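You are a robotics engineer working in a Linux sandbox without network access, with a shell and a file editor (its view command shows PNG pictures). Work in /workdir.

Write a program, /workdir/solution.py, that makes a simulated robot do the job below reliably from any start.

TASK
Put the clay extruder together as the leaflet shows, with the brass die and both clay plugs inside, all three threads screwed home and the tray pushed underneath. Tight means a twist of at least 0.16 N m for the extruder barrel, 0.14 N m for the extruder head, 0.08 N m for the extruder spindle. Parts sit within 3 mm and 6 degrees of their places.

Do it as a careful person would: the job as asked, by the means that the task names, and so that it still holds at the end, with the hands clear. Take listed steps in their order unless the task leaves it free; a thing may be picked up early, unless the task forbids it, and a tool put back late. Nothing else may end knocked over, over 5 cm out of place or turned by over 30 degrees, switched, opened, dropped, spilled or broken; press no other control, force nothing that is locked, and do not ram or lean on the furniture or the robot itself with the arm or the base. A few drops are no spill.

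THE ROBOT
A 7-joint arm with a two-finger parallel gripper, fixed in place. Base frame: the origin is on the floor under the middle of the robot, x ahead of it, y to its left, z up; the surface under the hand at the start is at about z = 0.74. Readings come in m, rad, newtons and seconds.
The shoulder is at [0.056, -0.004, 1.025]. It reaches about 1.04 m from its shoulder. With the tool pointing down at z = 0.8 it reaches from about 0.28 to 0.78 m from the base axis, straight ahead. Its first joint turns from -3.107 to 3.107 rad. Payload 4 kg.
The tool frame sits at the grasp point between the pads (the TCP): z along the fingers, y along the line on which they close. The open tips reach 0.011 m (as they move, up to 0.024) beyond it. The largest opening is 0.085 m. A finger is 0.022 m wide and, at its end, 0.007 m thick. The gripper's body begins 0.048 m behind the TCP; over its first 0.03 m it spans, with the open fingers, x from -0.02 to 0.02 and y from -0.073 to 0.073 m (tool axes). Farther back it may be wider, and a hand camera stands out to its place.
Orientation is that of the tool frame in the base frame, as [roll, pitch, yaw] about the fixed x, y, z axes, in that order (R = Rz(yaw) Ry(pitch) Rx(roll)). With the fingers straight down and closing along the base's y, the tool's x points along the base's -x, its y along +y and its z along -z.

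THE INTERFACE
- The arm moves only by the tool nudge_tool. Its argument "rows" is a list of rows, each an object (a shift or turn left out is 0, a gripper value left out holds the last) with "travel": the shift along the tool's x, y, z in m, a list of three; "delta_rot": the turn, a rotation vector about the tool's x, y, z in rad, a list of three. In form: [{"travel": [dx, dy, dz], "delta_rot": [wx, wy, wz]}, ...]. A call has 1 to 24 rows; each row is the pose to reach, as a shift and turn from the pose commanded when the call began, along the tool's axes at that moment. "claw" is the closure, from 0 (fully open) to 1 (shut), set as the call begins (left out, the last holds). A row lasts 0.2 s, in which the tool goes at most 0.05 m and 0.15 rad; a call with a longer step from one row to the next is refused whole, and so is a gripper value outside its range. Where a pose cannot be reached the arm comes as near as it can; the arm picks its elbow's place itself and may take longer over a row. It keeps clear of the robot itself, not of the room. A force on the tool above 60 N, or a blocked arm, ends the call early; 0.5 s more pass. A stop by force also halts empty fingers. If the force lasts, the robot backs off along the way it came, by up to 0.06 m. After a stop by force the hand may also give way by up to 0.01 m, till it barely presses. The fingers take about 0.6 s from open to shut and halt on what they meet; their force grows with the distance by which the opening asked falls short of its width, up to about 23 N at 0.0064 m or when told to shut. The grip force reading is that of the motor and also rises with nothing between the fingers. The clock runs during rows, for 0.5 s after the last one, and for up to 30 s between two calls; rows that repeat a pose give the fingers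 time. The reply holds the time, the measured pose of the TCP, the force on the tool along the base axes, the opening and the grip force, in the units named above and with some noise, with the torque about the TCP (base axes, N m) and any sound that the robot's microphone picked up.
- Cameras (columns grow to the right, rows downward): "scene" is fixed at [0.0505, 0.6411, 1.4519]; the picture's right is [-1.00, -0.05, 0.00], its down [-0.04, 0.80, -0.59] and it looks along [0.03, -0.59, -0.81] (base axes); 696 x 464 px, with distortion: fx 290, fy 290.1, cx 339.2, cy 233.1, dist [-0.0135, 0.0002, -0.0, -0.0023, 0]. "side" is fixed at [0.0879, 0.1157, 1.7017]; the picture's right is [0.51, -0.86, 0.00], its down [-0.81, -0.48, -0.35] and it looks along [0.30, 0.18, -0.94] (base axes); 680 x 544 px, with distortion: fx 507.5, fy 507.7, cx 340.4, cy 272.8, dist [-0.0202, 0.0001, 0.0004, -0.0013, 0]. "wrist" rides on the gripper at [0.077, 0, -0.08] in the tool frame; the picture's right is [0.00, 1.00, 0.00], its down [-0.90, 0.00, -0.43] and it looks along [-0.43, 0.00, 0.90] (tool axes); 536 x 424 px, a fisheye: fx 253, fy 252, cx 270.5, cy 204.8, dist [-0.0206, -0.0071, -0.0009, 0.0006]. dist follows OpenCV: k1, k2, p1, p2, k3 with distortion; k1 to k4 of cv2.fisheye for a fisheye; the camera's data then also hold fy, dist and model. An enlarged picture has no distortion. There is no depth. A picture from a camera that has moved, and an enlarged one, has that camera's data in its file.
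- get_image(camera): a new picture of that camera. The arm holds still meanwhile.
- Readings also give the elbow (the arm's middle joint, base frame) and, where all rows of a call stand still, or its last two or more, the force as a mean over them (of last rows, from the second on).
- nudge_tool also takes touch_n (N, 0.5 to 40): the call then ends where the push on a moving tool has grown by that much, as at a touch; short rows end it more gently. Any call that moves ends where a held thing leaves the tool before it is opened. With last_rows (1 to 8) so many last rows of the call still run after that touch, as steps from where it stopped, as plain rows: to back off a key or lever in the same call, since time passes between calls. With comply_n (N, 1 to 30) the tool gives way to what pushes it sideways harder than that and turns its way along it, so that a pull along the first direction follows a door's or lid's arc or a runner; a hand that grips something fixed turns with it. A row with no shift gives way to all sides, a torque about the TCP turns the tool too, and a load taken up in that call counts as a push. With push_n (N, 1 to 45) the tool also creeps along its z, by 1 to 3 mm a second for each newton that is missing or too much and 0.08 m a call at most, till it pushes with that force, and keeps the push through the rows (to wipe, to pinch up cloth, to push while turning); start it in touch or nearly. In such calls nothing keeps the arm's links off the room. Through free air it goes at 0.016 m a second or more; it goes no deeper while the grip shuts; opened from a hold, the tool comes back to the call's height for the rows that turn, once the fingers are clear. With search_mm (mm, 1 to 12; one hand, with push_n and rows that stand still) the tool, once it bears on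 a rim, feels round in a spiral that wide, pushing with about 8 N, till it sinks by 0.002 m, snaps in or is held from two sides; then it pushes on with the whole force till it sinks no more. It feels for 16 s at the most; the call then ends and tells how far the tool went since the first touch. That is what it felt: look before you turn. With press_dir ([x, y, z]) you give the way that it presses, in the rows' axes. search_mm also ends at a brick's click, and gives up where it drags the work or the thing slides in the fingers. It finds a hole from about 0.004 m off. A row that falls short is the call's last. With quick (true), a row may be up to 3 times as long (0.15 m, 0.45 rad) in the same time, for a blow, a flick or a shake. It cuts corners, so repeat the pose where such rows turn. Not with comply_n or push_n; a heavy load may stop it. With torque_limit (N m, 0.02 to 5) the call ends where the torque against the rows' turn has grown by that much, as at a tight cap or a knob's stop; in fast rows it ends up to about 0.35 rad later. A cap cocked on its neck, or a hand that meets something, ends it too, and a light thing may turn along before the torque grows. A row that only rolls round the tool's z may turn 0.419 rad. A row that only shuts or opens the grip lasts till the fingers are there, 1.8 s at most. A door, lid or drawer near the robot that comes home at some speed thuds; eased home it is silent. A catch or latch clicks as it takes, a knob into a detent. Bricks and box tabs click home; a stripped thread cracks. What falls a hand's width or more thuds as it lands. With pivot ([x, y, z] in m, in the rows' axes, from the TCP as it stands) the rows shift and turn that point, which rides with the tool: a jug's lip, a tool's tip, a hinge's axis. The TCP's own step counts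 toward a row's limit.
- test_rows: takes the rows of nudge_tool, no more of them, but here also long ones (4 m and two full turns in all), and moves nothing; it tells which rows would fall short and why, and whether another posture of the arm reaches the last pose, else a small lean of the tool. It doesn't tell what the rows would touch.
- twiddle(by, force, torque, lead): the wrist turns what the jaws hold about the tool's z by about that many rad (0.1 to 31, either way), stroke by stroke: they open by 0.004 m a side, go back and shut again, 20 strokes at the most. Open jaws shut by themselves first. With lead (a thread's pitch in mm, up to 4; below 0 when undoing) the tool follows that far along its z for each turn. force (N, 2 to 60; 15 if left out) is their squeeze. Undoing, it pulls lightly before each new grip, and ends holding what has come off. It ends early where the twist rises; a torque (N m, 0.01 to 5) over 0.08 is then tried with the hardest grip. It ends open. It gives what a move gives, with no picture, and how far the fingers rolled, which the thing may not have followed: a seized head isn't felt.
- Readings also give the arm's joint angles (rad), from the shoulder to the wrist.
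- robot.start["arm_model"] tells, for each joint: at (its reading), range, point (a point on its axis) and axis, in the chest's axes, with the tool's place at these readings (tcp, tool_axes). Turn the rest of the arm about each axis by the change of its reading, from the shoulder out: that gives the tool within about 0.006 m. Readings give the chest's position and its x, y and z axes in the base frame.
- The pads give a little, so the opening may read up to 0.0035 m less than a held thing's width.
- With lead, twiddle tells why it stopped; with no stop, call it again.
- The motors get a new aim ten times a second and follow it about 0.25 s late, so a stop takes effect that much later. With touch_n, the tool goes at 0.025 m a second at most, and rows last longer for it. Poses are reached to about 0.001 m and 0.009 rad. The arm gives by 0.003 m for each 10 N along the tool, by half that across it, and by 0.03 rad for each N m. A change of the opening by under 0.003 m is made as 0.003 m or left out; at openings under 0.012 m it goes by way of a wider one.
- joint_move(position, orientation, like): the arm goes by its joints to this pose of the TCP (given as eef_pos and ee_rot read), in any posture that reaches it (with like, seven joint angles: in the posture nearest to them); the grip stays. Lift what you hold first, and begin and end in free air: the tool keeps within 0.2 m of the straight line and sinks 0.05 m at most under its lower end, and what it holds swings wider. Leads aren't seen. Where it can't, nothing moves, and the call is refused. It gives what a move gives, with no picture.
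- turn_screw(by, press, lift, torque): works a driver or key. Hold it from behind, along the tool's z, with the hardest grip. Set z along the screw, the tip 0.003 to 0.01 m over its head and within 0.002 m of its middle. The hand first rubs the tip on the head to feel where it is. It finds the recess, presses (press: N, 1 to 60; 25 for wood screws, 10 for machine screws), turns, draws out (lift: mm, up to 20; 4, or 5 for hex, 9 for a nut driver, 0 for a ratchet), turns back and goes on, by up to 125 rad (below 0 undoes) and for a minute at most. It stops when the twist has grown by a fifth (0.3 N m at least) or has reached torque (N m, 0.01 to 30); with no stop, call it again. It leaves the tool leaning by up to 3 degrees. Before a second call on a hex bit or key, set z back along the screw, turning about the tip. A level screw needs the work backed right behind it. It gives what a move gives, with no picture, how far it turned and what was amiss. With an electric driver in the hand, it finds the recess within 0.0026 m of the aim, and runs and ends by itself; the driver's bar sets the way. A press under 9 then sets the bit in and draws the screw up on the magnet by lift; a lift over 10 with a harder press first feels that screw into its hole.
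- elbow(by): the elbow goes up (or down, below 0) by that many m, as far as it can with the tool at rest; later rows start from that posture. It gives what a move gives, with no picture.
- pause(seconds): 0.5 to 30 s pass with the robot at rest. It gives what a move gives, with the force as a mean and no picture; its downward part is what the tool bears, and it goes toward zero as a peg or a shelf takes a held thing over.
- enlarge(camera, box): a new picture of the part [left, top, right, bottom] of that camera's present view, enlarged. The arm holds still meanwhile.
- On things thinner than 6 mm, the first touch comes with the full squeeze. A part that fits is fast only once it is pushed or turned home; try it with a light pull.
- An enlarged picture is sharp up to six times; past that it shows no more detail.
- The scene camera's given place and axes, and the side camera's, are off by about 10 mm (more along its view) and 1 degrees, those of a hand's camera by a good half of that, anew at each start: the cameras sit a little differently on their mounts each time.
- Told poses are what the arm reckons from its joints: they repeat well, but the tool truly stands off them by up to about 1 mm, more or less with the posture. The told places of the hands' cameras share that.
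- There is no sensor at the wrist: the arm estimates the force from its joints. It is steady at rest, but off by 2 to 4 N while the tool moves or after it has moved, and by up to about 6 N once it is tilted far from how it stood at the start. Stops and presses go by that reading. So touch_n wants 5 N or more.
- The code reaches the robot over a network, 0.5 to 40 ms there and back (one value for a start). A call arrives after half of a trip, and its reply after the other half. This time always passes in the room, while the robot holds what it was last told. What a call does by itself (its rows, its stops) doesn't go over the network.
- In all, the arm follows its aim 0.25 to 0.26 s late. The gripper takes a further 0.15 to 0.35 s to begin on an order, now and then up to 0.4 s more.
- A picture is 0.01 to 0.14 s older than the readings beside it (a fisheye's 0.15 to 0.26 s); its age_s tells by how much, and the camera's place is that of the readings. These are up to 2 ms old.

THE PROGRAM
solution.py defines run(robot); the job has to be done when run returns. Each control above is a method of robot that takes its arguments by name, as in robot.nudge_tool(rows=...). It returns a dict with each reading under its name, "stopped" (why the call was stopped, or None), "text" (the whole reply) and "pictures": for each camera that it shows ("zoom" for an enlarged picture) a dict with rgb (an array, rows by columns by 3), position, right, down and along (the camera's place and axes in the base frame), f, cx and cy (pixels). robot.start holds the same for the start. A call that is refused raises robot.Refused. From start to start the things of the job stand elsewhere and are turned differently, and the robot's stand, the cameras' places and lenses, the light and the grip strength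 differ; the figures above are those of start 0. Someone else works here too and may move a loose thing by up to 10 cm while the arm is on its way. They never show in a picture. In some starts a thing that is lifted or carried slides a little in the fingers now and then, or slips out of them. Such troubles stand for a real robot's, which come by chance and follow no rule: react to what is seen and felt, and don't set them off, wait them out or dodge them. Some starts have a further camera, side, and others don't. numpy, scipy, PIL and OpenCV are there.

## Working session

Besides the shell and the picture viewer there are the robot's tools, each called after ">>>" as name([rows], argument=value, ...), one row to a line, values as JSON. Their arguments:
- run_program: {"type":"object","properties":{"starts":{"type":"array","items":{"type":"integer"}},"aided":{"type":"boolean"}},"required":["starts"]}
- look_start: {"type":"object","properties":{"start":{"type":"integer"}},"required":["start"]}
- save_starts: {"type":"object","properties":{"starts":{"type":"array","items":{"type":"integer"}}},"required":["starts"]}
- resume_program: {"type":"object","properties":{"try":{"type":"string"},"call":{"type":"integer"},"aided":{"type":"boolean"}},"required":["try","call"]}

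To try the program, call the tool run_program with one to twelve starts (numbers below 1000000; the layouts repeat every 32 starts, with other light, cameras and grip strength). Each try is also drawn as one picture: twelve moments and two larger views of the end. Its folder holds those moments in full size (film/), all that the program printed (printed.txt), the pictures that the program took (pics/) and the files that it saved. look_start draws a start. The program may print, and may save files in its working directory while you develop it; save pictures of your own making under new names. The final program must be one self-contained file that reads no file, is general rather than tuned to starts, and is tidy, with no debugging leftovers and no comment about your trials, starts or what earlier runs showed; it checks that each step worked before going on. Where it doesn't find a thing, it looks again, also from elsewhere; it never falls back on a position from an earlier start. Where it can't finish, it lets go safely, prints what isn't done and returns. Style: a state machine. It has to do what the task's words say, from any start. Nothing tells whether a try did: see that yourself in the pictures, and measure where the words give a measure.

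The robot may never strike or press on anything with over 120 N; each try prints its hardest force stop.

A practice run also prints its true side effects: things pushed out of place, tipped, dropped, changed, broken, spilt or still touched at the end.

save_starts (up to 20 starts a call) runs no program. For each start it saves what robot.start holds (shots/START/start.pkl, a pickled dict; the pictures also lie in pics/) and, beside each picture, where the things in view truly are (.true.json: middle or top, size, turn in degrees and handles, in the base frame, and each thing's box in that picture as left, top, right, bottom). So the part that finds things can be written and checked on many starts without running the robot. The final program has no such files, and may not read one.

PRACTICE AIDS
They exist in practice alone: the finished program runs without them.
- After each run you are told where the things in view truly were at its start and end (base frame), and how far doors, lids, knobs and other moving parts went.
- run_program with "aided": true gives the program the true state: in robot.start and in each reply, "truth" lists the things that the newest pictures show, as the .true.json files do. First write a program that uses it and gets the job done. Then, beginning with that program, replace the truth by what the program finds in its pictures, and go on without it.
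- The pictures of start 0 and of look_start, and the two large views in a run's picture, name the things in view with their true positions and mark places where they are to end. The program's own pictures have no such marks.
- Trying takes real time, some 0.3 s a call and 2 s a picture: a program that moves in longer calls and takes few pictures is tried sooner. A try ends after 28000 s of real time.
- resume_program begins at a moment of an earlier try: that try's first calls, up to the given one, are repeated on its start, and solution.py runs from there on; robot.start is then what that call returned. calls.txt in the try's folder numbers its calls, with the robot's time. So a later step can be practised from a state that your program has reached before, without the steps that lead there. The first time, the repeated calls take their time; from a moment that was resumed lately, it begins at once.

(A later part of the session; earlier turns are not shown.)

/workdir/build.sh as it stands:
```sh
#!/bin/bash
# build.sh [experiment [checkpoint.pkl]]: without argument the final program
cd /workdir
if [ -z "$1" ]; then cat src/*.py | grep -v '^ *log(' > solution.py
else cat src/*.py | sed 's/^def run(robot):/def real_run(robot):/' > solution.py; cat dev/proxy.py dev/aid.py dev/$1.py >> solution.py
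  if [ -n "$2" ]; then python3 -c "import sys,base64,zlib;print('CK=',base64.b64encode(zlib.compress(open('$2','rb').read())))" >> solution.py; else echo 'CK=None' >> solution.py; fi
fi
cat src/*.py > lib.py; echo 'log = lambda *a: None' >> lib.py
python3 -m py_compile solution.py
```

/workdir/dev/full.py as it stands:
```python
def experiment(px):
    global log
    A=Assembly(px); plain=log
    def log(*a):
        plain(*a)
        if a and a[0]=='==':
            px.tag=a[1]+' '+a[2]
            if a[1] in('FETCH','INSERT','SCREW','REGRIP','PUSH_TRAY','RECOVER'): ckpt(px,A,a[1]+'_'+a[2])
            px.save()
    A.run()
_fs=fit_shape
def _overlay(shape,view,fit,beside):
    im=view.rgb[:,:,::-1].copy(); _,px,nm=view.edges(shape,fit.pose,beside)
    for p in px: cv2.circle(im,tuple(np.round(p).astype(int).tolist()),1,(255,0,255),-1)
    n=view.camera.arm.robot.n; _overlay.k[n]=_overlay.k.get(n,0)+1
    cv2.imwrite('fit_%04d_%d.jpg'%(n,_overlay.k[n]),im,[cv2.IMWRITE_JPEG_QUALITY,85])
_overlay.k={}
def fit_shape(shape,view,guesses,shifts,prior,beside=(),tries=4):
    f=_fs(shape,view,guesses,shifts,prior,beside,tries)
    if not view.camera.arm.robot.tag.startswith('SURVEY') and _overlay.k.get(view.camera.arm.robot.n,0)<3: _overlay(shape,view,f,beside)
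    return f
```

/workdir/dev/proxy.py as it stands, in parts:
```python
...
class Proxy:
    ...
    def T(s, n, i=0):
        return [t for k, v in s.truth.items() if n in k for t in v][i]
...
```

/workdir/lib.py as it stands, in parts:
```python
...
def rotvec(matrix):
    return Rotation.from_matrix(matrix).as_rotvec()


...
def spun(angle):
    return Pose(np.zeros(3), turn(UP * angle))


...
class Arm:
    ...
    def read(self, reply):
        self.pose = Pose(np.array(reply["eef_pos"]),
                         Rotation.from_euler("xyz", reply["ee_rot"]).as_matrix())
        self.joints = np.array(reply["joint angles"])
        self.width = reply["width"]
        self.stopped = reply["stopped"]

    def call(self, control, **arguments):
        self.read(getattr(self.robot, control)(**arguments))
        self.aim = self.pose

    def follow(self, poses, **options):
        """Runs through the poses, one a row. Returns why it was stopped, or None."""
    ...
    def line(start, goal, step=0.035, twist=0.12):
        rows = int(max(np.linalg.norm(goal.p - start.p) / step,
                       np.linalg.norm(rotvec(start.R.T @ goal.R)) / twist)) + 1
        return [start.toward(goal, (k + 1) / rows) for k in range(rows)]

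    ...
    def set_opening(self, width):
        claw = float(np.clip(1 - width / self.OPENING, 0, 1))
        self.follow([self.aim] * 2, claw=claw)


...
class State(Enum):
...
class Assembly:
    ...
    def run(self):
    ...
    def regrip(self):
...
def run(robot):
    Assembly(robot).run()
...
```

```bash
cd /workdir; cat src/30_cam.py src/35_fit.py src/40_scene.py src/45_look.py
```

```text
# ---------------------------------------------------------------- the hand's camera

def picture_pose(picture):
    return Pose.of(picture["position"], np.array(picture["along"]), np.array(picture["right"]))


def project(lens, points):
    """Pixels of points that are given in the camera's frame."""
    x, y, z = np.moveaxis(np.asarray(points), -1, 0)
    if lens.get("model") == "fisheye":
        radius = np.hypot(x, y) + 1e-12
        theta = np.arctan2(radius, z)
        scale = theta * np.polyval([*lens["dist"][::-1], 1], theta ** 2) / radius
    else:
        scale = 1 / np.maximum(z, 1e-6)
    return np.stack([lens["cx"] + lens["f"] * scale * x,
                     lens["cy"] + lens.get("fy", lens["f"]) * scale * y], -1)


class Camera:
    """The wrist camera. Its mount is the camera's pose in the tool's frame."""

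    def __init__(self, arm):
        self.arm = arm
        self.lens = arm.robot.get_image(camera="wrist")["pictures"]["wrist"]
        self.told_mount = arm.pose.inverse() @ picture_pose(self.lens)
        self.mount = self.told_mount
        self.load = []      # (shape, pose in the tool's frame) of what the hand holds

    def wide(self):
        return View(self, self.arm.robot.get_image(camera="wrist")["pictures"]["wrist"])

    def close_up(self, point, size):
        """An enlarged picture of a region of that size round the point."""
        seen = (self.arm.pose @ self.mount).inner(point)
        height, width = self.lens["rgb"].shape[:2]
        half = np.clip(size / 2 * self.lens["f"] / np.linalg.norm(seen), 40, height / 2 - 1)
        u, v = np.clip(project(self.lens, seen), half, [width - half, height - half])
        box = [int(u - half), int(v - half), int(u + half), int(v + half)]
        return View(self, self.arm.robot.enlarge(camera="wrist", box=box)["pictures"]["zoom"])


class Outlook:
    """What the camera would have before it with the tool at a pose."""
    BLUR = np.array([1.5, 0, 1.5]) * MM     # how far the hand may seem to reach into the picture

    def __init__(self, camera, tool):
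        self.camera = camera
        self.tool = tool
        self.lens = camera.lens
        self.told = tool @ camera.told_mount
        self.opening = camera.arm.width
        self.load = [(shape, tool @ hold) for shape, hold in camera.load]

    @property
    def eye(self):
        """The camera's pose, corrected by what is known of its mount."""
        return self.told @ self.camera.told_mount.inverse() @ self.camera.mount

    def pixels(self, points):
        return project(self.lens, self.eye.inner(points))

    def shows(self, points, hiders=(), margin=3):
        """Which points are in the picture and not behind the hand, its load or a (shape, pose)."""
        u, v = self.pixels(points).T
        height, width = self.lens["rgb"].shape[:2]
        start = self.tool.inner(points)
        ray = self.camera.mount.p - start + 1e-9
        seen = (u > margin) & (u < width - margin) & (v > margin) & (v < height - margin)
        seen &= unit(-ray) @ self.camera.mount.z > 0.53
        for low, high in zip(*hand_boxes(self.opening, body=False)):
            a, b = (low - start) / ray, (high + self.BLUR - start) / ray
            enter, leave = np.minimum(a, b).max(1), np.maximum(a, b).min(1)
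            seen &= ~((enter < leave) & (leave > 0) & (enter < 1))
        for shape, pose in [*hiders, *self.load]:
            seen[seen] = ~shape.hides(pose.inner(points[seen]), pose.inner(self.eye.p))
        return seen


class View(Outlook):
    """A picture with the pose of the tool that took it."""

    def __init__(self, camera, picture):
        super().__init__(camera, camera.arm.pose)
        self.lens = picture
        self.told = picture_pose(picture)
        self.rgb = picture["rgb"]
        self.smooth = cv2.GaussianBlur(self.rgb.astype(np.float32), (0, 0), 0.8)

    def edges(self, shape, pose, beside=(), most=1200):
        """The shape's visible edge points (its own frame), their pixels and normals."""
        lines = shape.outline(pose.inner(self.eye.p))
        lines = lines[::len(lines) // most + 1]
        lines = lines[self.shows(pose.outer(lines[:, :3]), [(shape, pose), *beside])]
        pixels = self.pixels(pose.outer(lines[:, :3]))
        along = unit(self.pixels(pose.outer(lines[:, :3] + 0.1 * MM * lines[:, 3:])) - pixels)
        return lines[:, :3], pixels, along[:, ::-1] * [1, -1]

    def sample(self, pixels, image=None):
        maps = np.asarray(pixels, np.float32)
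        return cv2.remap(self.smooth if image is None else image, maps[..., 0], maps[..., 1],
                         cv2.INTER_LINEAR, borderMode=cv2.BORDER_REPLICATE)

    def nearest_edges(self, pixels, normals, reach):
        """For each pixel: how far along its normal the likeliest edge lies, and its weight."""
        steps = np.arange(-np.ceil(reach) - 2, np.ceil(reach) + 2.1, 0.5)
        line = pixels[:, None] + normals[:, None] * steps[:, None]
        along = 2 * normals[:, None, ::-1] * [1, -1]
        left, middle, right = (self.sample(line + k * along) for k in (-1, 0, 1))
        mean = (left + middle + right) / 3
        slope = np.linalg.norm(mean[:, 2:] - mean[:, :-2], axis=2)
        askew = np.linalg.norm(right - left, axis=2)[:, 2:-2] / 4
        before, here, after = slope[:, :-2], slope[:, 1:-1], slope[:, 2:]
        offset = steps[2:-2] + 0.25 * (before - after) / np.minimum(before - 2 * here + after, -1e-6)
        weight = here ** 2 / (here ** 2 + 3.5 ** 2) * np.clip(1.3 - 2 * askew / (here + 1e-6), 0, 1)
        weight *= (here >= before) & (here > after)
        merit = weight * here ** 0.25 * np.exp(-np.minimum((offset / reach) ** 2, 50))
        pick = np.arange(len(pixels)), merit.argmax(1)
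        return np.clip(offset[pick], -3 * reach, 3 * reach), weight[pick]


# ---------------------------------------------------------------- fitting shapes to edges

@dataclass
class Fit:
    pose: Pose
    support: float = 0.0    # the share of the shape's visible edges that the picture shows
    merit: float = -1e3     # grows with the length of the edges shown, falls with that of the others


def spread(shift, tilt, frame=np.eye(3)):
    """Stiffness of a prior that lets a pose go by these shifts (mm) and turns (degrees)."""
    both = np.kron(np.eye(2), frame)
    return both @ np.diag(1 / np.r_[np.array(shift) * MM, np.array(tilt) * DEG] ** 2) @ both.T


def grid(reach, first=(1, 0, 0), second=(0, 1, 0)):
    """Shifts in a plane, up to the reach."""
    steps = np.linspace(-reach, reach, 2 * min(round(reach / (0.8 * MM)), 20) + 1)
    u, v = (a.reshape(-1, 1) for a in np.meshgrid(steps, steps))
    return (u * first + v * second)[(u * u + v * v).ravel() <= 1.05 * reach ** 2]


def nudged(pose, change, centre):
    R = turn(change[3:])
    return Pose(centre + R @ (pose.p - centre) + change[:3], R @ pose.R)


def edge_field(view, blur):
    """Per pixel, the doubled direction of the edge there, fading where there is none."""
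    gx, gy = (cv2.Sobel(view.smooth, cv2.CV_32F, *d, scale=1 / 8) for d in ((1, 0), (0, 1)))
    xx, xy, yy = (cv2.GaussianBlur((a * b).sum(2), (0, 0), 1.0)
                  for a, b in ((gx, gx), (gx, gy), (gy, gy)))
    return cv2.GaussianBlur(np.dstack([xx - yy, 2 * xy]) / (xx + yy + 16)[..., None], (0, 0), blur)


def search(shape, view, guesses, shifts, beside=()):
    """The guesses, each moved by the shift that suits it best, the likeliest first."""
    centre = guesses[0].outer(shape.middle)
    scale = view.lens["f"] / np.linalg.norm(centre - view.eye.p)
    lines = edge_field(view, max(0.7, 0.4 * scale * np.linalg.norm(shifts[0] - shifts[1 % len(shifts)])))
    ranked = []
    for guess in guesses:
        _, pixels, normals = view.edges(shape, guess, beside, 300)
        if len(pixels) < 12:
            continue
        (nx, ny), centre = normals.T, guess.outer(shape.middle)
        moves = view.pixels(centre + shifts) - view.pixels(centre)
        found = view.sample(pixels[None] + moves[:, None], lines)
        score = (found[..., 0] * (nx * nx - ny * ny) + found[..., 1] * 2 * nx * ny).mean(1)
        ranked.append((score.max(), guess.shifted(shifts[score.argmax()])))
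    return [pose for _, pose in sorted(ranked, key=lambda entry: -entry[0])]


def refine(shape, view, pose, prior, beside=(), anchor=None, reaches=(1.6, 1.1, 0.8, 0.55, 0.4, 0.3)):
    """Draws the shape's edges onto the picture's; the prior holds the pose to the anchor."""
    anchor = anchor or pose
    scale = view.lens["f"] / np.linalg.norm(pose.outer(shape.middle) - view.eye.p)
    for reach in np.maximum(np.array(reaches) * MM * scale, 1.2):
        points, pixels, normals = view.edges(shape, pose, beside)
        if len(points) < 20:
            return Fit(pose)
        centre = pose.outer(shape.middle)
        J = np.column_stack([
            ((view.pixels(nudged(pose, 1e-5 * d, centre).outer(points)) - pixels) * normals).sum(1)
            for d in np.eye(6)]) / 1e-5
        offset, weight = view.nearest_edges(pixels, normals, reach)
        drift = np.r_[centre - anchor.outer(shape.middle), rotvec(pose.R @ anchor.R.T)]
        change = np.zeros(6)
        for _ in range(3):
            trust = 0.15 * weight * np.clip(1 - ((offset - J @ change) / (1.6 * reach)) ** 2, 0, 1) ** 2
            change = np.linalg.solve(J.T @ (J * trust[:, None]) + prior,
                                     J.T @ (trust * offset) - prior @ drift)
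        pose = nudged(pose, change, centre)
    hits = weight * np.exp(-((offset - J @ change) / reach) ** 2)
    _, cell = np.unique(pixels // (2 * MM * scale) @ [1, 1e4], return_inverse=True)
    shown = ndimage.maximum(hits, cell, np.arange(cell.max() + 1))
    drift += change
    return Fit(pose, hits.mean(), np.sum(shown - 0.4) - 0.4 * min(drift @ prior @ drift, 50))


def fit_shape(shape, view, guesses, shifts, prior, beside=(), tries=4):
    fits = [refine(shape, view, pose, prior, beside)
            for pose in search(shape, view, guesses, shifts, beside)[:tries]]
    return max(fits, key=lambda fit: fit.merit, default=Fit(guesses[0]))


# ---------------------------------------------------------------- what is on the table

@dataclass(frozen=True)
class Pinch:
    """A way to hold a round part, in mm and degrees."""
    width: float
    height: float       # of the point on the part's axis that lies between the pads
    inset: float        # how far the fingertips pass that point
    leans: tuple        # of the tool from the part's axis; 0 is from the top
    offset: float = 0   # of the pads, away from the table, so that their corners clear it


@dataclass(frozen=True)
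class Kind:
    name: str
    shape: Shape
    colours: tuple = ()
    rests: tuple = (0,)         # tilts in which it may be found
    period: int = 0             # the turn about its axis after which it looks the same; 0 if round
    pinches: tuple = ()
    set_downs: tuple = (0,)     # tilts at which it may be let go on the table, the best first
    least_merit: float = 13     # of a fit that is believed


def either_way(*leans):
    return tuple(side * lean for lean in leans for side in (1, -1))


SLIGHT = (0, *either_way(8, 16), 26)
ANY_WAY = (0, 12, 24, 36, 90, 147, 163, 180)
KINDS = {kind.name: kind for kind in [
    Kind("stand", STAND),
    Kind("holder", HOLDER),
    Kind("tray", TRAY, ("yellow",), (0,), 180,
         (Pinch(2.6, 15, 4, (40, 34)), Pinch(2.6, 15, 4, (-40, -34))), (0,), 24),
    Kind("barrel", BARREL, ("grey",), (0, 84, 95, 106, 180), 0,
         (Pinch(44, 74, 12, SLIGHT), Pinch(44, 48, 13, either_way(45, 60, 75, 90)),
          Pinch(44, 48, 6, either_way(45, 60, 75, 90)), Pinch(44, 42, 13, either_way(110, 135)),
          Pinch(44, 42, 6, either_way(110, 135))), (0, 95), 16),
    Kind("head", HEAD, ("red",), ANY_WAY, 0,
         (Pinch(55, 11, 6, SLIGHT), Pinch(55, 13, 6, either_way(45, 60), 3),
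          Pinch(24.8, 23, 5, SLIGHT), Pinch(55, 7, 8, either_way(90, 110, 135, 160))), (0, 25, 50, 90)),
    Kind("die", DIE, ("yellow",), ANY_WAY, 0,
         (Pinch(41, 12.5, 5.5, SLIGHT), Pinch(41, 12, 4, either_way(45, 60), 4),
          Pinch(41, 9, 10, either_way(90)), Pinch(41, 4.5, 3.5, either_way(135), 5)), (0, 25, 50, 90)),
    Kind("other die", DIE, ("red", "blue"), (0, 12, 24, 36)),
    Kind("spindle", SPINDLE, ("grey",), (0, 74, 180), 60,
         (Pinch(41, 61, 9, SLIGHT), Pinch(41, 61, 8, either_way(35, 50, 75)),
          Pinch(12, 25, 8, either_way(105, 120, 135, 150))), (74, 55, 35), 17),
    Kind("piston", PISTON, ("green",), (0, 12, 24, 36, 90, 107, 124, 180), 0,
         (Pinch(16, 20, 7, SLIGHT), Pinch(16, 21, 4, either_way(45), 3),
          Pinch(35, 5, 8, either_way(90, 110, 135, 160))), (0, 25, 50, 90)),
    Kind("plug", PLUG, ("grey",), (0, 15, 30, 60, 75, 90), 0,
         (Pinch(34, 19, 6, SLIGHT), Pinch(34, 15, 7, either_way(45, 60, 90))), (0, 30, 90))]}


def all_round(pose):
    """The pose, turned about its own axis in steps."""
    level = np.cross(pose.z, UP)
    if np.linalg.norm(level) > 0.05:
        pose = Pose.of(pose.p, pose.z, level)
    return [pose @ spun(angle * DEG) for angle in range(0, 360, 15)]


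@dataclass(eq=False)
class Thing:
    kind: Kind
    pose: Pose

    shape = property(lambda self: self.kind.shape)
    name = property(lambda self: self.kind.name)
    centre = property(lambda self: self.pose.outer(self.shape.middle))
    points = property(lambda self: self.pose.outer(self.shape.skin))
    tilt = property(lambda self: angle_between(self.pose.z, UP))

    def alike(self):
        """The poses in which the thing would offer the same hold."""
        if self.kind.period and self.tilt < 25 * DEG:
            return [self.pose @ spun(angle * DEG) for angle in range(0, 360, self.kind.period)]
        if self.shape is PLUG:
            upended = self.pose.shifted(PLUG.height * self.pose.z) @ pitched(np.pi)
            return all_round(self.pose) + all_round(upended)
        return all_round(self.pose)


class Scene:
    def __init__(self):
        self.stand = None           # the stand's pose
        self.stack = []             # (kind, height) of the parts that are in place
        self.loose = []
        self.boards = []
        self.clutter = np.zeros((0, 3))
        self.table = None           # the outline of the table's top

    def on_stand(self, height, depth=0.0):
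        return self.stand @ Pose(np.array([0, depth, height]) * MM)

    def fixed(self):
        if self.stand is None:
            return []
        return [Thing(kind, self.on_stand(height)) for kind, height in [(KINDS["stand"], 0), *self.stack]]

    def top(self):
        """The highest part of the stack that shows from all sides."""
        return [thing for thing in self.fixed() if thing.shape in (STAND, BARREL, HEAD)][-1]

    def all(self, name):
        return [thing for thing in self.loose if thing.name == name]

    def forget(self, thing):
        self.loose = [other for other in self.loose if other is not thing]

    @contextmanager
    def including(self, thing):
        """Counts the thing as an obstacle for a while."""
        self.loose.append(thing)
        try:
            yield
        finally:
            self.forget(thing)

    def floor(self, points, margin=0.0):
        """The height of the table, the board or the stand's plate under each point."""
        height = np.full(np.shape(points)[:-1], TABLE_Z)
        slabs = [(board, BOARD, BOARD_TOP) for board in self.boards]
        for pose, shape, top in slabs + [(self.stand, STAND, PLATE_TOP)] * bool(self.stand):
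            over = (np.abs(pose.inner(points)[..., :2]) < shape.high[:2] + margin).all(-1)
            height = np.where(over, TABLE_Z + top, height)
        return height

    def resting(self, shape, pose):
        """The pose, raised or lowered until the shape touches the table or a board."""
        points = pose.outer(shape.skin)
        return pose.shifted(UP * (self.floor(points) - points[:, 2]).max())

    def near(self, point, *without):
        """(shape, pose) of the things that may hide what is at the point."""
        return [(thing.shape, thing.pose) for thing in self.fixed() + self.loose
                if thing not in without and thing.shape is not HOLDER
                and np.linalg.norm((thing.centre - point)[:2]) < 0.13]

    def room(self, *without):
        clouds = [thing.points for thing in self.fixed() + self.loose if thing not in without]
        return Room(self, np.vstack(clouds + [self.clutter]))


class Room:
    """Tells how near the hand and its load come to everything else."""
    FAR = 0.03
    SHARES = np.array(np.meshgrid(*[[0, 0.5, 1]] * 3)).reshape(3, -1).T

    def __init__(self, scene, points):
        self.scene = scene
        self.points = points

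    def distance(self, frame, low, high):
        local = frame.inner(self.points)
        local = local[((local > low.min(0) - self.FAR) & (local < high.max(0) + self.FAR)).all(1)]
        outside = np.maximum(np.maximum(low[:, None] - local, local - high[:, None]), 0)
        return np.sqrt((outside ** 2).sum(2).min(initial=self.FAR ** 2))

    def headroom(self, frame, low, high):
        """How high each box is over the table and the boards."""
        points = frame.outer(low[:, None] + self.SHARES * (high - low)[:, None])
        return (points[..., 2] - self.scene.floor(points, 4 * MM)).min(1)

    def gap(self, tool, opening):
        """The hand's clearance; the fingers may come nearer to the table than the rest."""
        low, high = hand_boxes(opening)
        headroom = self.headroom(tool, low, high)
        least = min(4 * (headroom[:6].min() - 1 * MM), headroom[6:].min() - 5 * MM)
        return least if least <= 0 else min(least, self.distance(tool, low, high))

    def load_gap(self, shape, pose):
        """The load's clearance, as of a box for the tray and a cylinder for the rest."""
        low, high = shape.low[None], shape.high[None]
        headroom = self.headroom(pose, low, high)[0]
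        if shape is TRAY:
            return min(headroom, self.distance(pose, low, high))
        x, y, z = pose.inner(self.points).T
        outside = np.hypot(x, y) - shape.high[:2].max(), np.maximum(-z, z - shape.height)
        return min(headroom, self.FAR, np.hypot(*np.maximum(outside, 0)).min())


# ---------------------------------------------------------------- finding a thing's pose

def resting_guesses(scene, kind, eye, spot):
    """The poses in which a thing can lie with its patch of colour in line with eye and spot."""
    patch = UP * 61 * MM if kind.shape is SPINDLE else kind.shape.middle
    guesses = []
    for tilt in kind.rests:
        if tilt % 180:
            ways = range(0, 360, 6 if kind.shape.size > 0.075 else 24 if tilt < 30 else 15)
        else:
            ways = range(0, kind.period, 5) or [0]
        for way in ways:
            pose = spun(way * DEG) @ pitched(tilt * DEG) @ spun(30 * DEG)
            height = spot[2]
            for _ in range(2):
                point = eye + (spot - eye) * (height - eye[2]) / (spot[2] - eye[2])
                pose = scene.resting(kind.shape, Pose(point - pose.R @ patch, pose.R))
                height = pose.outer(patch)[2]
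            guesses.append(pose)
    return guesses


def find_pose(scene, kind, view, eye, spot, beside=()):
    """The best fit of a thing that lies somehow near the line from the eye to the spot."""
    reach = 6 * MM + 0.16 * kind.shape.size
    guesses = search(kind.shape, view, resting_guesses(scene, kind, eye, spot), grid(reach), beside)
    level = [pose for sign in (1, -1) for pose in [p for p in guesses if sign * p.z[2] > 0.999][:1]]
    fits = []
    for pose in level + [pose for pose in guesses[:5] if pose not in level]:
        flat = pose in level
        prior = spread([5, 5, 1.5], [1, 1, 5]) if flat else spread([5, 5, 2.5], [6, 6, 6])
        fit = refine(kind.shape, view, scene.resting(kind.shape, pose), prior, beside)
        fits.append(replace(fit, merit=fit.merit + 3 * flat))
    return max(fits, key=lambda fit: fit.merit, default=Fit(Pose(spot)))


def fit_stand(view, stand, turns=range(0, 180, 4), depths=(-24, -8, 8, 24), reach=0.04):
    """The stand's best fit in a view that may be off in any way; turns in degrees, depths in mm."""
    guesses = [(stand @ spun(angle * DEG)).shifted(depth * MM * unit(stand.p - view.eye.p))
               for angle in turns for depth in depths]
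    return fit_shape(STAND, view, guesses, grid(reach), spread([6, 6, 8], [1, 1, 2]))


def calibrate(camera, views, spot):
    """Finds the camera's true mount, and the stand's pose, from several views of the stand."""
    points = STAND.points[::25]

    def unknowns(x):
        mount = nudged(camera.told_mount, x[:6], camera.told_mount.p)
        return mount, Pose(np.r_[x[6:8], TABLE_Z]) @ spun(x[8])

    def misfit(x):
        mount, pose = unknowns(x)
        errors = [unit((tool @ mount).inner(pose.outer(points))) - seen for tool, seen in sights]
        return np.r_[np.ravel(errors) / 0.01, x[:3] / (8 * MM), x[3:6] / (0.7 * DEG)]

    camera.mount = camera.told_mount
    rough = max((fit_stand(view, levelled(Pose(spot))) for view in views[:2]), key=lambda fit: fit.merit).pose
    x = np.r_[np.zeros(6), rough.p[:2], bearing(rough.x)]
    passes = [((0, -2, 2), range(-36, 37, 6), 0.03), ((0,), (0,), 6 * MM), ((0,), (0,), 3 * MM)]
    for turns, depths, reach in passes:
        ways = [[fit_stand(view, unknowns(x)[1] @ spun(flip), turns, depths, reach) for view in views]
                for flip in (0, np.pi)]
        flip = np.argmax([sum(fit.merit for fit in fits) for fits in ways])
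        log('calibrate', np.round([[fit.support for fit in fits] for fits in ways], 2).tolist())
        x[8] += flip * np.pi
        sights = [(view.told @ camera.told_mount.inverse(), unit(view.eye.inner(fit.pose.outer(points))))
                  for view, fit in zip(views, ways[flip]) if fit.support > 0.45]
        if len(sights) < 3:
            raise Setback("the stand is not seen well enough to measure it")
        x = least_squares(misfit, x, loss="soft_l1", x_scale=0.01).x
        camera.mount = unknowns(x)[0]
    return unknowns(x)[1]
```

```bash
cd /workdir; cat src/50_plan.py src/55_survey.py
```

```text
# ---------------------------------------------------------------- planning

@dataclass
class Grip:
    hold: Pose          # the part in the tool's frame
    width: float
    cost: float = 0.0

    opening = property(lambda self: self.width + (16 if self.width > 5 * MM else 10) * MM)
    lean = property(lambda self: angle_between(self.hold.z, -UP))


def pinch_grip(point, width, inset, lean, spin=0.0, offset=0.0):
    """The grip round a point of the part, with the camera toward the bearing spin."""
    tool = Pose.of(point, -UP, heading(spin)) @ pitched(lean)
    tool = backed(tool, fingertip(width) - inset).shifted(offset * np.sign(np.sin(2 * lean)) * tool.x)
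    return Grip(tool.inverse(), width)


def grips(kind):
    """Round parts are held across their axis; the tray by an end wall, from either side."""
    found = []
    for rank, pinch in enumerate(kind.pinches):
        for lean, spin in product(pinch.leans, (0, np.pi) if kind.shape is TRAY else (0,)):
            point = np.array([0, -53.7 * (kind.shape is TRAY), pinch.height])
            grip = pinch_grip(point * MM, pinch.width * MM, pinch.inset * MM, lean * DEG, spin,
                              pinch.offset * MM)
            grip.cost = 0.3 * rank + 0.012 * abs(abs(lean) - abs(pinch.leans[0])) + 0.05 * (lean < 0)
            found.append(grip)
    return found


class Planner:
    LEAST_GAP = 2.5 * MM
    LEAST_SLACK = 0.06
    MOST_ROLL = 3.0
    BACK = 0.07
    LIFT = 0.04
    VERGE = 0.055       # the strip along the table's edge that a load is kept off
    STEP = np.array([0.035, 0.035, 0.06, 0.05, 0.1, 0.08, 0.15])

    def __init__(self, kinematics, scene):
        self.kinematics = kinematics
        self.scene = scene

    def ease(self, room, stations):
        """How well the arm can take these (tool pose, opening) pairs: 0 for not at all, up to 2."""
        slack = min(self.kinematics.slack(self.kinematics.solve(tool)) for tool, _ in stations)
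        if slack < self.LEAST_SLACK:
            return 0.0
        gap = np.inf
        for tool, opening in stations:
            gap = min(gap, room.gap(tool, opening))
            if gap < self.LEAST_GAP:
                return 0.0
        return 1.2 * np.tanh(gap / (10 * MM)) + 0.8 * np.tanh(slack / 0.4)

    def grasp_ease(self, room, tool, grip):
        """The ease of taking a part at this tool pose, or of leaving it there."""
        return self.ease(room, [(tool, grip.opening), (tool, grip.width),
                                (backed(tool, 0.025), grip.opening),
                                (backed(tool, self.BACK), grip.opening),
                                (tool.shifted(self.LIFT * UP), grip.width)])

    def best_tool(self, room, poses, grip, roll=0.0):
        """(ease, tool pose) for the easiest of a part's poses, best with the last joint near roll."""
        rated = []
        for pose in poses:
            tool = pose @ grip.hold.inverse()
            ease = self.grasp_ease(room, tool, grip) * (1 - 0.8 * tool.y[2] ** 2)
            if ease:
                ease /= 1 + 0.03 * abs(self.kinematics.solve(tool)[6] - roll)
            rated.append((ease, tool))
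        return max(rated, key=lambda entry: entry[0])

    def picks(self, thing):
        """The (ease, grip, tool pose) with which the thing can be taken, the best first."""
        room, poses = self.scene.room(thing), thing.alike()
        rated = [(grip, *self.best_tool(room, poses, grip)) for grip in grips(thing.kind)]
        return sorted([(ease, grip, tool) for grip, ease, tool in rated if ease],
                      key=lambda pick: pick[1].cost - pick[0])

    def direct_pick(self, thing, goals):
        """The best (grip, tool pose) that serves to take the thing and bring it to a goal, or None."""
        room, rated = self.scene.room(thing), []
        for ease, grip, tool in self.picks(thing):
            least = min(ease, self.best_tool(room, goals, grip)[0])
            if least:
                rated.append((least + 0.2 * ease - grip.cost, grip, tool))
        return max(rated, key=lambda entry: entry[0])[1:] if rated else None

    def free_spots(self, thing):
        """Level places with room round them and within easy reach, the best first."""
        scene, base, radius = self.scene, self.kinematics.base, thing.shape.size / 2
        spots = Chart.GRID[::7, ::7].reshape(-1, 3)
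        out = np.linalg.norm((spots - base)[:, :2], axis=1)
        spots = spots[(out > 0.38) & (out < 0.66) & (depth_inside(scene.table, spots) > radius + 0.02)]
        ring = np.array([(radius + 8 * MM) * heading(angle) for angle in np.arange(0, 6.2, 0.39)])
        spots = spots[np.ptp(scene.floor(spots[:, None] + ring), axis=1) == 0]
        others = scene.room(thing).points[::7, :2]
        gaps = np.array([np.linalg.norm(others - spot[:2], axis=1).min() - radius for spot in spots])
        cost = (np.linalg.norm((spots - thing.centre)[:, :2], axis=1) - 4 * np.minimum(gaps, 0.07)
                + np.abs(np.linalg.norm((spots - base)[:, :2], axis=1) - 0.53))
        return [spots[k] for k in np.argsort(cost) if gaps[k] > 0.015][:30:3]

    def berth(self, thing, grip, tilts):
        """A tool pose at which the thing, held in the grip, can be set down, or None."""
        room, spots = self.scene.room(thing), self.free_spots(thing)
        for tilt, spot in product(tilts, spots):
            outward, poses = bearing(spot - self.kinematics.base), []
            for way in either_way(80, 110, 140) if tilt else (0,):
                pose = spun(outward + way * DEG) @ pitched(tilt * DEG)
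                pose = pose.shifted(spot - pose.outer(thing.shape.middle))
                poses += all_round(self.scene.resting(thing.shape, pose).shifted(1 * MM * UP))
            ease, tool = self.best_tool(room, poses, grip)
            if ease > 0.5:
                return tool
        return None

    def roundabout_pick(self, thing):
        """A (grip, tool pose) with which the thing can be laid down more handily, or None."""
        picks = self.picks(thing)
        for tilt, (_, grip, tool) in product(thing.kind.set_downs, picks):
            if self.berth(thing, grip, [tilt]):
                return grip, tool
        return None

    def stand_shift(self):
        """A clear slide that brings the stand in reach of the upright hand, if it needs and has one."""
        scene, kinematics = self.scene, self.kinematics
        outward = bearing(scene.stand.p - kinematics.base)

        def reaches(shift):
            tool = Pose.of(scene.stand.p + shift + 0.27 * UP, -UP, heading(outward))
            return kinematics.slack(kinematics.solve(tool)) > 2 * self.LEAST_SLACK

        if reaches(0):
            return None
        others = scene.stand.inner(np.vstack([thing.points for thing in scene.loose]
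                                             + [board.outer(BOARD.points) for board in scene.boards]))[:, :2]

        def gap(shift):
            return (np.abs(others - (shift @ scene.stand.R)[:2]) - STAND.high[:2]).max(1).min()

        shifts = []
        for way in range(-60, 61, 10):
            shift = np.zeros(3)
            while not reaches(shift + 8 * MM * heading(outward)) and np.linalg.norm(shift) < 0.15:
                further = shift - 3 * MM * heading(outward + way * DEG)
                if gap(further) < min(5 * MM, gap(np.zeros(3)) - 0.5 * MM):
                    break
                shift = further
            shifts.append(shift)
        best = min(shifts, key=lambda shift: shift @ heading(outward) + 0.3 * np.linalg.norm(shift))
        return best if np.linalg.norm(best) > 5 * MM else None

    def raised(self, pose, height, roll):
        """Joint angles for the pose lifted to a height and drawn in or out; the last one is near roll."""
        inward = -heading(bearing(pose.p - self.kinematics.base))
        for pull in (0, 0.03, -0.03, 0.06, -0.06, 0.1, -0.1, 0.16):
            joints = self.kinematics.solve(pose.at_height(max(height, pose.p[2])).shifted(pull * inward))
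            if joints is not None:
                joints[0] = min(joints[0], self.kinematics.most_swivel(joints) - 0.04)
                joints[6] = np.clip(roll + wrap(joints[6] - roll), -self.MOST_ROLL, self.MOST_ROLL)
            if self.kinematics.slack(joints) > 0.02:
                return joints
        return None

    def climb(self, pose, height, roll):
        """Joint angles for the stages of a straight way up from the pose."""
        stages = [*np.arange(pose.p[2], height - 0.015, 0.04), height]
        return [self.raised(pose, z, roll) for z in stages]

    def detours(self, start, goal, load):
        """Poses over the table by way of which a load may stay low; None stands for the direct way."""
        back = (start.p - goal.p) * [1, 1, 0]
        if load is None or np.linalg.norm(back) < 0.16:
            return [None]
        vias = [goal.shifted(distance * heading(bearing(back) + angle * DEG))
                for angle in (0, *either_way(25, 50)) for distance in (0.11, 0.15)]
        aside = [via for via in vias[2:] if depth_inside(self.scene.table, via.outer(load)) > 0.035]
        return vias[:2] + [None] + aside

    def paths(self, start, joints, goal, load):
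        """Ways from start to goal as lists of tool poses, the lowest first."""
        first, last = (self.kinematics.solve(pose) for pose in (start, goal))
        first = joints.copy() if first is None else first
        first[6] = joints[6] + wrap(first[6] - joints[6])
        heights = (0, *np.arange(min(start.p[2], goal.p[2]) + 0.02, 1.2, 0.025))
        for height, via in product(heights, self.detours(start, goal, load)):
            stops = [first, *self.climb(start, height, first[6])]
            if via:
                stops += self.climb(via.at_height(max(height, start.p[2])), goal.p[2], last[6])
            stops += [*self.climb(goal, height, last[6])[::-1], last]
            if all(stop is not None for stop in stops):
                path = np.vstack([np.linspace(a, b, int(np.abs((b - a) / self.STEP).max()) + 2)[1:]
                                  for a, b in zip(stops, stops[1:])])
                yield [self.kinematics.chain(point)[0] for point in path[:-1]] + [goal]

    def inboard(self, poses, load):
        """The way, shifted so that the load soon comes well over the table; None if that is out of reach."""
        points = np.array([pose.outer(load) for pose in poses])
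        depth, *beside = (depth_inside(self.scene.table, points + step) for step in np.eye(4, 3, -1) * MM)
        inward = unit(np.column_stack(beside) - depth[:, None])
        covered = np.r_[0, np.cumsum(np.linalg.norm(np.diff(points, axis=0), axis=1))]
        wanted = np.minimum(depth[0] + 0.7 * covered, depth[-1] + 0.7 * (covered[-1] - covered))
        shifts = np.maximum(np.minimum(wanted, self.VERGE) - depth, 0)
        poses = [pose.shifted(shift * way) for pose, shift, way in zip(poses, shifts, inward)]
        slacks = (self.kinematics.slack(self.kinematics.solve(poses[k])) for k in np.flatnonzero(shifts))
        return poses if all(slack > 0 for slack in slacks) else None

    def route(self, start, joints, goal, clearance, load=None):
        """The lowest way that keeps clear; only near its ends may it be as tight as they are.

        Load is the middle of what the hand holds, in the tool's frame.
        """
        ends = [(start.p, clearance(start)), (goal.p, clearance(goal))]
        if self.kinematics.slack(self.kinematics.solve(goal)) < 0 or ends[1][1] < 1 * MM:
            raise Setback("a pose is out of reach")

        def needed(pose):
            return min(gap - 2 * MM + 0.2 * max(np.linalg.norm(pose.p - point) - 0.03, 0)
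                       for point, gap in ends)

        careful = [] if load is None else [(18 * MM, True), (9 * MM, True)]
        for margin, over_table in careful + [(18 * MM, False), (9 * MM, False), (2 * MM, False)]:
            for poses in self.paths(start, joints, goal, load):
                poses = self.inboard(poses, load) if over_table else poses
                if poses and all(clearance(pose) >= min(margin, needed(pose)) for pose in poses):
                    return poses
        raise Setback("no clear way for the arm")


# ---------------------------------------------------------------- moving and looking

class Worker:
    """Moves the hand clear of what is known, and looks at things."""
    MOST_AZIMUTH = 80 * DEG     # of a wide view, so that the elbow stays off the mast
    CLOSE_LOOKS = list(product((0, 45, -45, 90, -90), ((0, 25), (25, 0), (45, 15)), (0.3, 0.37)))
    STAND_LOOKS = list(product((0, 45, -45), ((0, 15), (0, 0), (25, 0), (12, -8), (40, 5)),
                               (0.3, 0.36, 0.42)))

    def __init__(self, robot):
        self.arm = Arm(robot)
        self.camera = Camera(self.arm)
        self.scene = Scene()
        self.planner = Planner(self.arm.kinematics, self.scene)
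        self.base = self.arm.kinematics.base
        self.held = None
        self.grip = None

    def hold(self, thing, grip=None):
        """Notes what the hand holds, and how; None for nothing."""
        self.held, self.grip = thing, grip or self.grip
        self.camera.load = [(thing.shape, self.grip.hold)] if thing else []

    def held_pose(self):
        return self.arm.pose @ self.grip.hold

    def clearance(self, room, tool):
        gap = room.gap(tool, self.arm.width)
        return min(gap, room.load_gap(self.held.shape, tool @ self.grip.hold)) if self.held else gap

    def travel(self, goal):
        room = self.scene.room(self.held)
        load = self.grip.hold.outer(self.held.shape.middle) if self.held else None
        route = self.planner.route(self.arm.pose, self.arm.joints, goal,
                                   lambda tool: self.clearance(room, tool), load)
        stopped = self.arm.sweep(route, step=0.025 if self.held else 0.04)
        if stopped:
            raise Setback(f"the arm was stopped on its way: {stopped}")
        self.arm.elbow_up()

    def viewpoint(self, point, distance, side, lean, slant):
        """The tool pose that shows the point from a distance; angles in degrees.

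        Side turns the camera from the far side of the hand, lean tips the hand outward and
        slant is the angle between the tool's z and the line of sight.
        """
        outward = bearing(point - self.base)
        upright = Pose.of(point, -UP, heading(outward + side * DEG))
        R = turn(lean * DEG * heading(outward - np.pi / 2)) @ upright.R
        ahead = self.camera.mount.p + distance * np.array([-np.sin(slant * DEG), 0, np.cos(slant * DEG)])
        return Pose(point - R @ ahead, R)

    def take_viewpoint(self, point, choices, hiders=(), size=0.04, floor=0.0):
        """Goes to the first handy one of the (side, (lean, slant), distance) choices.

        A region of that size is to be in view, and hand and load are to stay over the floor.
        """
        room = self.scene.room(self.held)
        probes = point + 0.015 * UP + np.array([size / 2 * heading(k * np.pi / 4) for k in range(8)])

        def merit(tool):
            ease = self.planner.ease(room, [(tool, self.arm.width)])
            if not ease or tool.p[2] - 0.025 < floor:
                return 0.0
            if self.held:
                load = (tool @ self.grip.hold).outer(self.held.shape.points)
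                if load[:, 2].min() < floor or self.clearance(room, tool) < 0.02:
                    return 0.0
            share = Outlook(self.camera, tool).shows(probes, hiders).mean()
            return min(ease, 1.4) / (3 - 2 * share)

        tools = [self.viewpoint(point, distance, side, *angles) for side, angles, distance in choices]
        best = max(tools, key=merit)
        if not merit(best):
            raise Setback("there is no place to look from")
        self.travel(best)

    def chart(self, azimuth, distance=0.57, angles=(12, 12)):
        point = self.base + distance * heading(min(azimuth, self.MOST_AZIMUTH)) + TABLE_Z * UP
        self.take_viewpoint(point, [(0, angles, 0.48), (0, (angles[0] + 8, angles[1] + 8), 0.46)])
        return Chart(self.camera.wide())

    def find_stand(self):
        """Looks round for the stand. The first time, it serves to measure the camera's mount."""
        known = self.scene.stand
        first = bearing((known or self.arm.pose).p - self.base)
        for swivel in (0, -35, 35, -70, 70):
            found = patches(self.chart(first + swivel * DEG).masks["teal"], 6 * MM, 0.008)
            log('teal', [(len(p), p.mean(0)) for p in found])
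            for patch in found:
                spot = np.r_[cv2.minAreaRect(np.float32(patch[:, :2]))[0], TABLE_Z]
                if np.linalg.norm((spot - self.base)[:2]) > 0.85:
                    continue
                rough = fit_stand(self.camera.close_up(spot, 0.28), Pose(spot))
                log('rough', round(rough.support, 2), round(rough.merit), rough.pose.p)
                if rough.support < 0.25:
                    continue
                if known is None:
                    self.scene.stand = self.measure_stand(levelled(rough.pose).p + 0.03 * UP)
                    return
                if self.refind_stand(Pose(spot, known.R), 0.05, 44) and self.refind_stand(self.scene.stand):
                    return
        raise Setback("the stand is not to be seen")

    def measure_stand(self, spot):
        views = []
        with self.scene.including(Thing(KINDS["stand"], levelled(Pose(spot)))):
            for side, near in ((100, 0.21), (35, 0.26), (-35, 0.21), (-100, 0.26)):
                self.take_viewpoint(spot, product([side], [(0, 22), (10, 22), (20, 22), (30, 22)],
                                                  [near, near + 0.07]))
                views.append(self.camera.close_up(spot, 0.21))
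        return calibrate(self.camera, views, spot)

    def refind_stand(self, guess, reach=8 * MM, turns=0):
        """Tells whether the stand is seen within that reach, and so many degrees, of a guess."""
        scene, point = self.scene, guess.p + 0.03 * UP
        stack = [(kind.shape, guess.shifted(height * MM * UP)) for kind, height in scene.stack]
        crown = max(thing.points[:, 2].max() for thing in scene.fixed())
        self.take_viewpoint(point, self.STAND_LOOKS, stack, 0.15, crown + 0.015)
        view = self.camera.close_up(point, 0.2 + 2 * reach)
        guesses = [guess @ spun(angle * DEG) for angle in range(-turns, turns + 1, 4)]
        fit = fit_shape(STAND, view, guesses, grid(reach), spread([4, 4, 1], [0.3, 0.3, 3]), stack)
        log('refind stand', round(fit.support, 2), round(fit.merit), (fit.pose.p - guess.p) * 1000)
        found = fit.support > 0.45 and np.linalg.norm(fit.pose.p - guess.p) < reach
        if found:
            scene.stand = levelled(fit.pose)
        return found

    def confirm_stand(self):
        """Makes sure that the stand is where it was last seen, or finds it anew."""
        if not (self.scene.stand and self.refind_stand(self.scene.stand)):
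            self.find_stand()

    def identify(self, sighting, variant):
        """Looks closely at a patch of colour. Returns the thing that it is, or None."""
        scene, eye = self.scene, sighting.chart.eye
        point = sighting.spot + unit(eye - sighting.spot) * (0.03 if sighting.colour == "grey" else 0.01)
        beside = scene.near(point)
        self.take_viewpoint(point, self.CLOSE_LOOKS[6 * (variant % 3):], beside)
        view = self.camera.close_up(point, 0.16)
        kinds = [kind for kind in KINDS.values() if sighting.colour in kind.colours]
        fits = [(find_pose(scene, kind, view, eye, sighting.spot, beside), kind) for kind in kinds]
        fit, kind = max(fits, key=lambda entry: entry[0].merit)
        log('identify', sighting.colour, sighting.spot[:2], [(k.name, round(f.support, 2), round(f.merit)) for f, k in fits], 'T', round(angle_between(fit.pose.z, UP) / DEG), fit.pose.outer(kind.shape.middle))
        thing = Thing(kind, fit.pose)
        buried = STAND.holds(scene.stand.inner(thing.points)).mean() > 0.1
        return thing if fit.support > 0.38 and fit.merit > kind.least_merit and not buried else None

    def survey(self, wanted, variant):
        """Charts the table and finds the loose things; wanted holds the names of those still needed."""
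        scene = self.scene
        self.arm.set_opening(Arm.OPENING)
        self.confirm_stand()
        offset = scene.stand.p - self.base
        azimuth = bearing(offset) + (0, 9, -9)[variant % 3] * DEG
        beyond = np.linalg.norm(offset[:2]) + 0.1
        charts = [self.chart(azimuth - 30 * DEG), self.chart(azimuth),
                  self.chart(azimuth, beyond, (32, 14)), self.chart(azimuth + 30 * DEG)]
        scene.table = find_table(charts)
        scene.boards = find_boards(charts, scene.table)
        clutter = [find_leaflet(charts[2], scene.table), find_cloth(charts, scene.table)]
        scene.clutter = np.vstack(clutter)
        scene.loose = scene.all("holder")
        known = [points for points in clutter if len(points)] + [scene.stand.outer(NECK.edges[:, :3])]
        for chart, points in product(charts, known + [thing.points for thing in scene.fixed()[1:]]):
            chart.claim(points)
        area = cv2.dilate(Chart.area(scene.table), disc(9 * MM)) > 0
        area &= np.linalg.norm((Chart.GRID - self.base)[..., :2], axis=2) < 0.92
        log('survey', 'boards', [(b.p, round(bearing(b.x) / DEG)) for b in scene.boards], 'clutter', [len(c) for c in clutter])

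        for colour in ("blue", "red", "yellow", "green", "grey"):
            for _ in range(12):
                missing = [name for name in wanted if len(scene.all(name)) < wanted.count(name)]
                if colour == "grey" and not any(colour in KINDS[name].colours for name in missing):
                    break
                sighting = next_sighting(charts, colour, area)
                if sighting is None:
                    break
                thing = self.identify(sighting, variant)
                sighting.chart.claim(sighting.spot + grid(0.02), [colour])
                if thing:
                    self.enter(thing)
                    for chart in charts:
                        chart.claim(thing.points, [colour, "grey"])

    def enter(self, thing):
        """Notes a thing, unless it is one that is known; an upright spindle stands in its holder."""
        if any(other.kind is thing.kind and np.linalg.norm(other.centre - thing.centre) < 0.02
               for other in self.scene.loose):
            return
        self.scene.loose.append(thing)
        if thing.shape is SPINDLE and thing.tilt < 10 * DEG:
            self.scene.loose = [other for other in self.scene.loose if other.shape is not HOLDER]
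            self.scene.loose.append(Thing(KINDS["holder"], thing.pose))
```

```bash
cd /workdir; cp dev/full.py dev/tight.py; python3 - <<'E'
s=open('/workdir/dev/tight.py').read()
s=s.replace("    A.run()\n","""    nxt=A.next_step
    def hooked():
        step=A.step
        if step.torque and not getattr(A,'_did_'+step.name,False):
            setattr(A,'_did_'+step.name,True)
            A.tight=False; A.foot=step.seat
            A.regrip(); arm=A.arm
            arm.set_opening(0); arm.call('pause',seconds=1.0)
            m0=px.state['moment'][2]; a0=arm.aim; r0=arm.pose; out=[]
            for d in [0.01,0.02,0.03,0.04,0.05,0.06,0.08,0.1,0.13,0.16,0.2,0.3,0.45,0.6,0.8]:
                arm.follow([a0@spun(-d)]*3)
                out.append((round(-rotvec(r0.R.T@arm.pose.R)[2],3),round(px.state['moment'][2]-m0,3)))
            plain('UNDO',step.name,'m0',m0,out); print('undo',step.name,max(abs(o[1]) for o in out))
            arm.follow(arm.line(arm.aim,a0@spun(-0.7)))
            return State.SCREW
        return nxt()
    A.next_step=hooked
    A.run()
""")
open('/workdir/dev/tight.py','w').write(s)
E
./build.sh tight; grep -h twidd runs/020_start311/log.txt | cut -c1-420 | tail -12
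```

```text
#98 193.5/338 twidd 0 {'by': 6.9, 'lead': 1.5, 'torque': 0.26} [562.4 299.8 880.9] F [0.5, -0.8, 0.9] M [0.19, -0.02, 0.0] w64.7 g0 q [ 0.85  0.85  0.64  1.23 -0.49  1.22 -2.24] mean force: [0.67, -0.99, 0.65] | fingers rolled: 6.894 | strokes: 3
#102 226.1/386 twidd 0 {'by': 6.9, 'lead': 1.5, 'torque': 0.26} [562.7 300.3 879.4] F [0.4, -0.1, 0.8] M [0.11, 0.05, 0.11] w64.7 g0 q [ 0.8   0.83  0.54  1.23 -0.42  1.19 -2.28] mean force: [0.35, -0.15, 0.78] | fingers rolled: 6.894 | strokes: 3
#109 266.5/440 twidd 0 {'by': 6.9, 'lead': 1.5, 'torque': 0.26} [562.5 300.  878.1] F [0.3, -1.0, 0.4] M [0.41, -0.11, 0.18] w64.4 g0 q [ 0.44  0.81 -0.19  1.2   0.15  1.15  0.28] mean force: [0.21, -0.93, 0.44] | fingers rolled: 4.974 | strokes: 4 | stopped: the twist at the wrist rose to the torque asked for
#204 415.6/653 twidd 0 {'by': 6.9, 'lead': 1.5, 'torque': 0.23} [562.3 300.3 894.2] F [-0.2, -0.2, -0.3] M [0.01, -0.26, -0.08] w69.3 g0 q [ 0.83  0.83  0.6   1.2  -0.45  1.25 -2.26] mean force: [-0.25, -0.23, -0.19] | fingers rolled: 6.894 | strokes: 3
#208 446.8/703 twidd 0 {'by': 6.9, 'lead': 1.5, 'torque': 0.23} [562.6 300.1 893.3] F [0.9, 0.0, 0.3] M [0.12, -0.02, 0.26] w68.6 g0 q [ 0.79  0.82  0.52  1.2  -0.4   1.23 -2.29] mean force: [0.96, -0.13, 0.3] | fingers rolled: 6.894 | strokes: 3
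#213 485.0/764 twidd 0 {'by': 6.9, 'lead': 1.5, 'torque': 0.23} [562.7 300.8 891.3] F [0.1, -0.4, 0.4] M [0.2, -0.14, 0.08] w68.6 g0 q [ 0.44  0.78 -0.19  1.2   0.16  1.16  0.26] mean force: [-0.02, -0.4, 0.48] | fingers rolled: 4.974 | strokes: 4 | stopped: the twist at the wrist rose to the torque asked for
#235 538.3/846 twidd 0 {'by': 6.9, 'lead': 2.5, 'torque': 0.14} [561.9 300.8 966. ] F [-0.2, -1.3, 0.0] M [0.32, -0.09, 0.13] w63.7 g0 q [ 0.78  0.75  0.5   1.07 -0.31  1.4  -2.32] mean force: [-0.16, -1.57, 0.0] | fingers rolled: 6.894 | strokes: 3
#242 572.5/893 twidd 0 {'by': 6.9, 'lead': 2.5, 'torque': 0.14} [562.7 300.4 960.7] F [-0.1, -0.3, 0.8] M [-0.03, 0.04, 0.03] w67.7 g0 q [ 0.75  0.75  0.47  1.08 -0.32  1.38 -2.31] mean force: [0.0, -0.35, 0.73] | fingers rolled: 6.894 | strokes: 3
#246 603.9/936 twidd 0 {'by': 6.9, 'lead': 2.5, 'torque': 0.14} [562.5 300.3 957.1] F [0.0, -2.1, 1.3] M [0.35, -0.25, 0.03] w66.3 g0 q [ 0.75  0.75  0.46  1.08 -0.31  1.38 -2.31] mean force: [0.08, -2.07, 1.25] | fingers rolled: 6.894 | strokes: 3
#253 633.6/970 twidd 0 {'by': 6.9, 'lead': 2.5, 'torque': 0.14} [562.6 299.9 955.4] F [-0.7, -0.2, 0.5] M [0.17, -0.03, 0.08] w67.3 g0 q [ 0.77  0.75  0.49  1.09 -0.34  1.37 -1.88] mean force: [-0.79, -0.13, 0.56] | fingers rolled: 3.735 | strokes: 3 | stopped: the twist at the wrist rose to the torque asked for
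```

```bash
cd /workdir; python3 - <<'E'
s=open('/workdir/dev/tight.py').read()
a=s.index("            arm.set_opening(0); arm.call"); b=s.index("            arm.follow(arm.line(arm.aim,a0@spun(-0.7)))")
s=s[:a]+"""            a0=arm.aim; res=[]
            for shut in (False,True):
                if shut:
                    arm.follow(arm.line(arm.aim,a0@spun(0.1))); arm.follow(arm.line(arm.aim,a0)+[a0]); arm.set_opening(0)
                else:
                    arm.follow(arm.line(arm.aim,a0@spun(0.1))); arm.follow(arm.line(arm.aim,a0)+[a0])
                arm.call('pause',seconds=1.0); r0=arm.pose; out=[(0,px.state['moment'][2])]; arm.aim=a0
                for d in [0.01,0.02,0.03,0.04,0.05,0.06,0.08,0.1,0.13,0.16,0.2,0.3,0.45,0.6,0.8]:
                    arm.follow([a0@spun(-d)]*3)
                    out.append((float(round(-rotvec(r0.R.T@arm.pose.R)[2],3)),px.state['moment'][2]))
                plain('UNDO',step.name,shut,out)
"""+s[b:]
open('/workdir/dev/tight.py','w').write(s)
E
./build.sh tight; sed -n 1,40p dev/tight.py
```

```text
def experiment(px):
    global log
    A=Assembly(px); plain=log
    def log(*a):
        plain(*a)
        if a and a[0]=='==':
            px.tag=a[1]+' '+a[2]
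            if a[1] in('FETCH','INSERT','SCREW','REGRIP','PUSH_TRAY','RECOVER'): ckpt(px,A,a[1]+'_'+a[2])
            px.save()
    nxt=A.next_step
    def hooked():
        step=A.step
        if step.torque and not getattr(A,'_did_'+step.name,False):
            setattr(A,'_did_'+step.name,True)
            A.tight=False; A.foot=step.seat
            A.regrip(); arm=A.arm
            a0=arm.aim; res=[]
            for shut in (False,True):
                if shut:
                    arm.follow(arm.line(arm.aim,a0@spun(0.1))); arm.follow(arm.line(arm.aim,a0)+[a0]); arm.set_opening(0)
                else:
                    arm.follow(arm.line(arm.aim,a0@spun(0.1))); arm.follow(arm.line(arm.aim,a0)+[a0])
                arm.call('pause',seconds=1.0); r0=arm.pose; out=[(0,px.state['moment'][2])]; arm.aim=a0
                for d in [0.01,0.02,0.03,0.04,0.05,0.06,0.08,0.1,0.13,0.16,0.2,0.3,0.45,0.6,0.8]:
                    arm.follow([a0@spun(-d)]*3)
                    out.append((float(round(-rotvec(r0.R.T@arm.pose.R)[2],3)),px.state['moment'][2]))
                plain('UNDO',step.name,shut,out)
            arm.follow(arm.line(arm.aim,a0@spun(-0.7)))
            return State.SCREW
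        return nxt()
    A.next_step=hooked
    A.run()
_fs=fit_shape
def _overlay(shape,view,fit,beside):
    im=view.rgb[:,:,::-1].copy(); _,px,nm=view.edges(shape,fit.pose,beside)
    for p in px: cv2.circle(im,tuple(np.round(p).astype(int).tolist()),1,(255,0,255),-1)
    n=view.camera.arm.robot.n; _overlay.k[n]=_overlay.k.get(n,0)+1
    cv2.imwrite('fit_%04d_%d.jpg'%(n,_overlay.k[n]),im,[cv2.IMWRITE_JPEG_QUALITY,85])
_overlay.k={}
def fit_shape(shape,view,guesses,shifts,prior,beside=(),tries=4):
```

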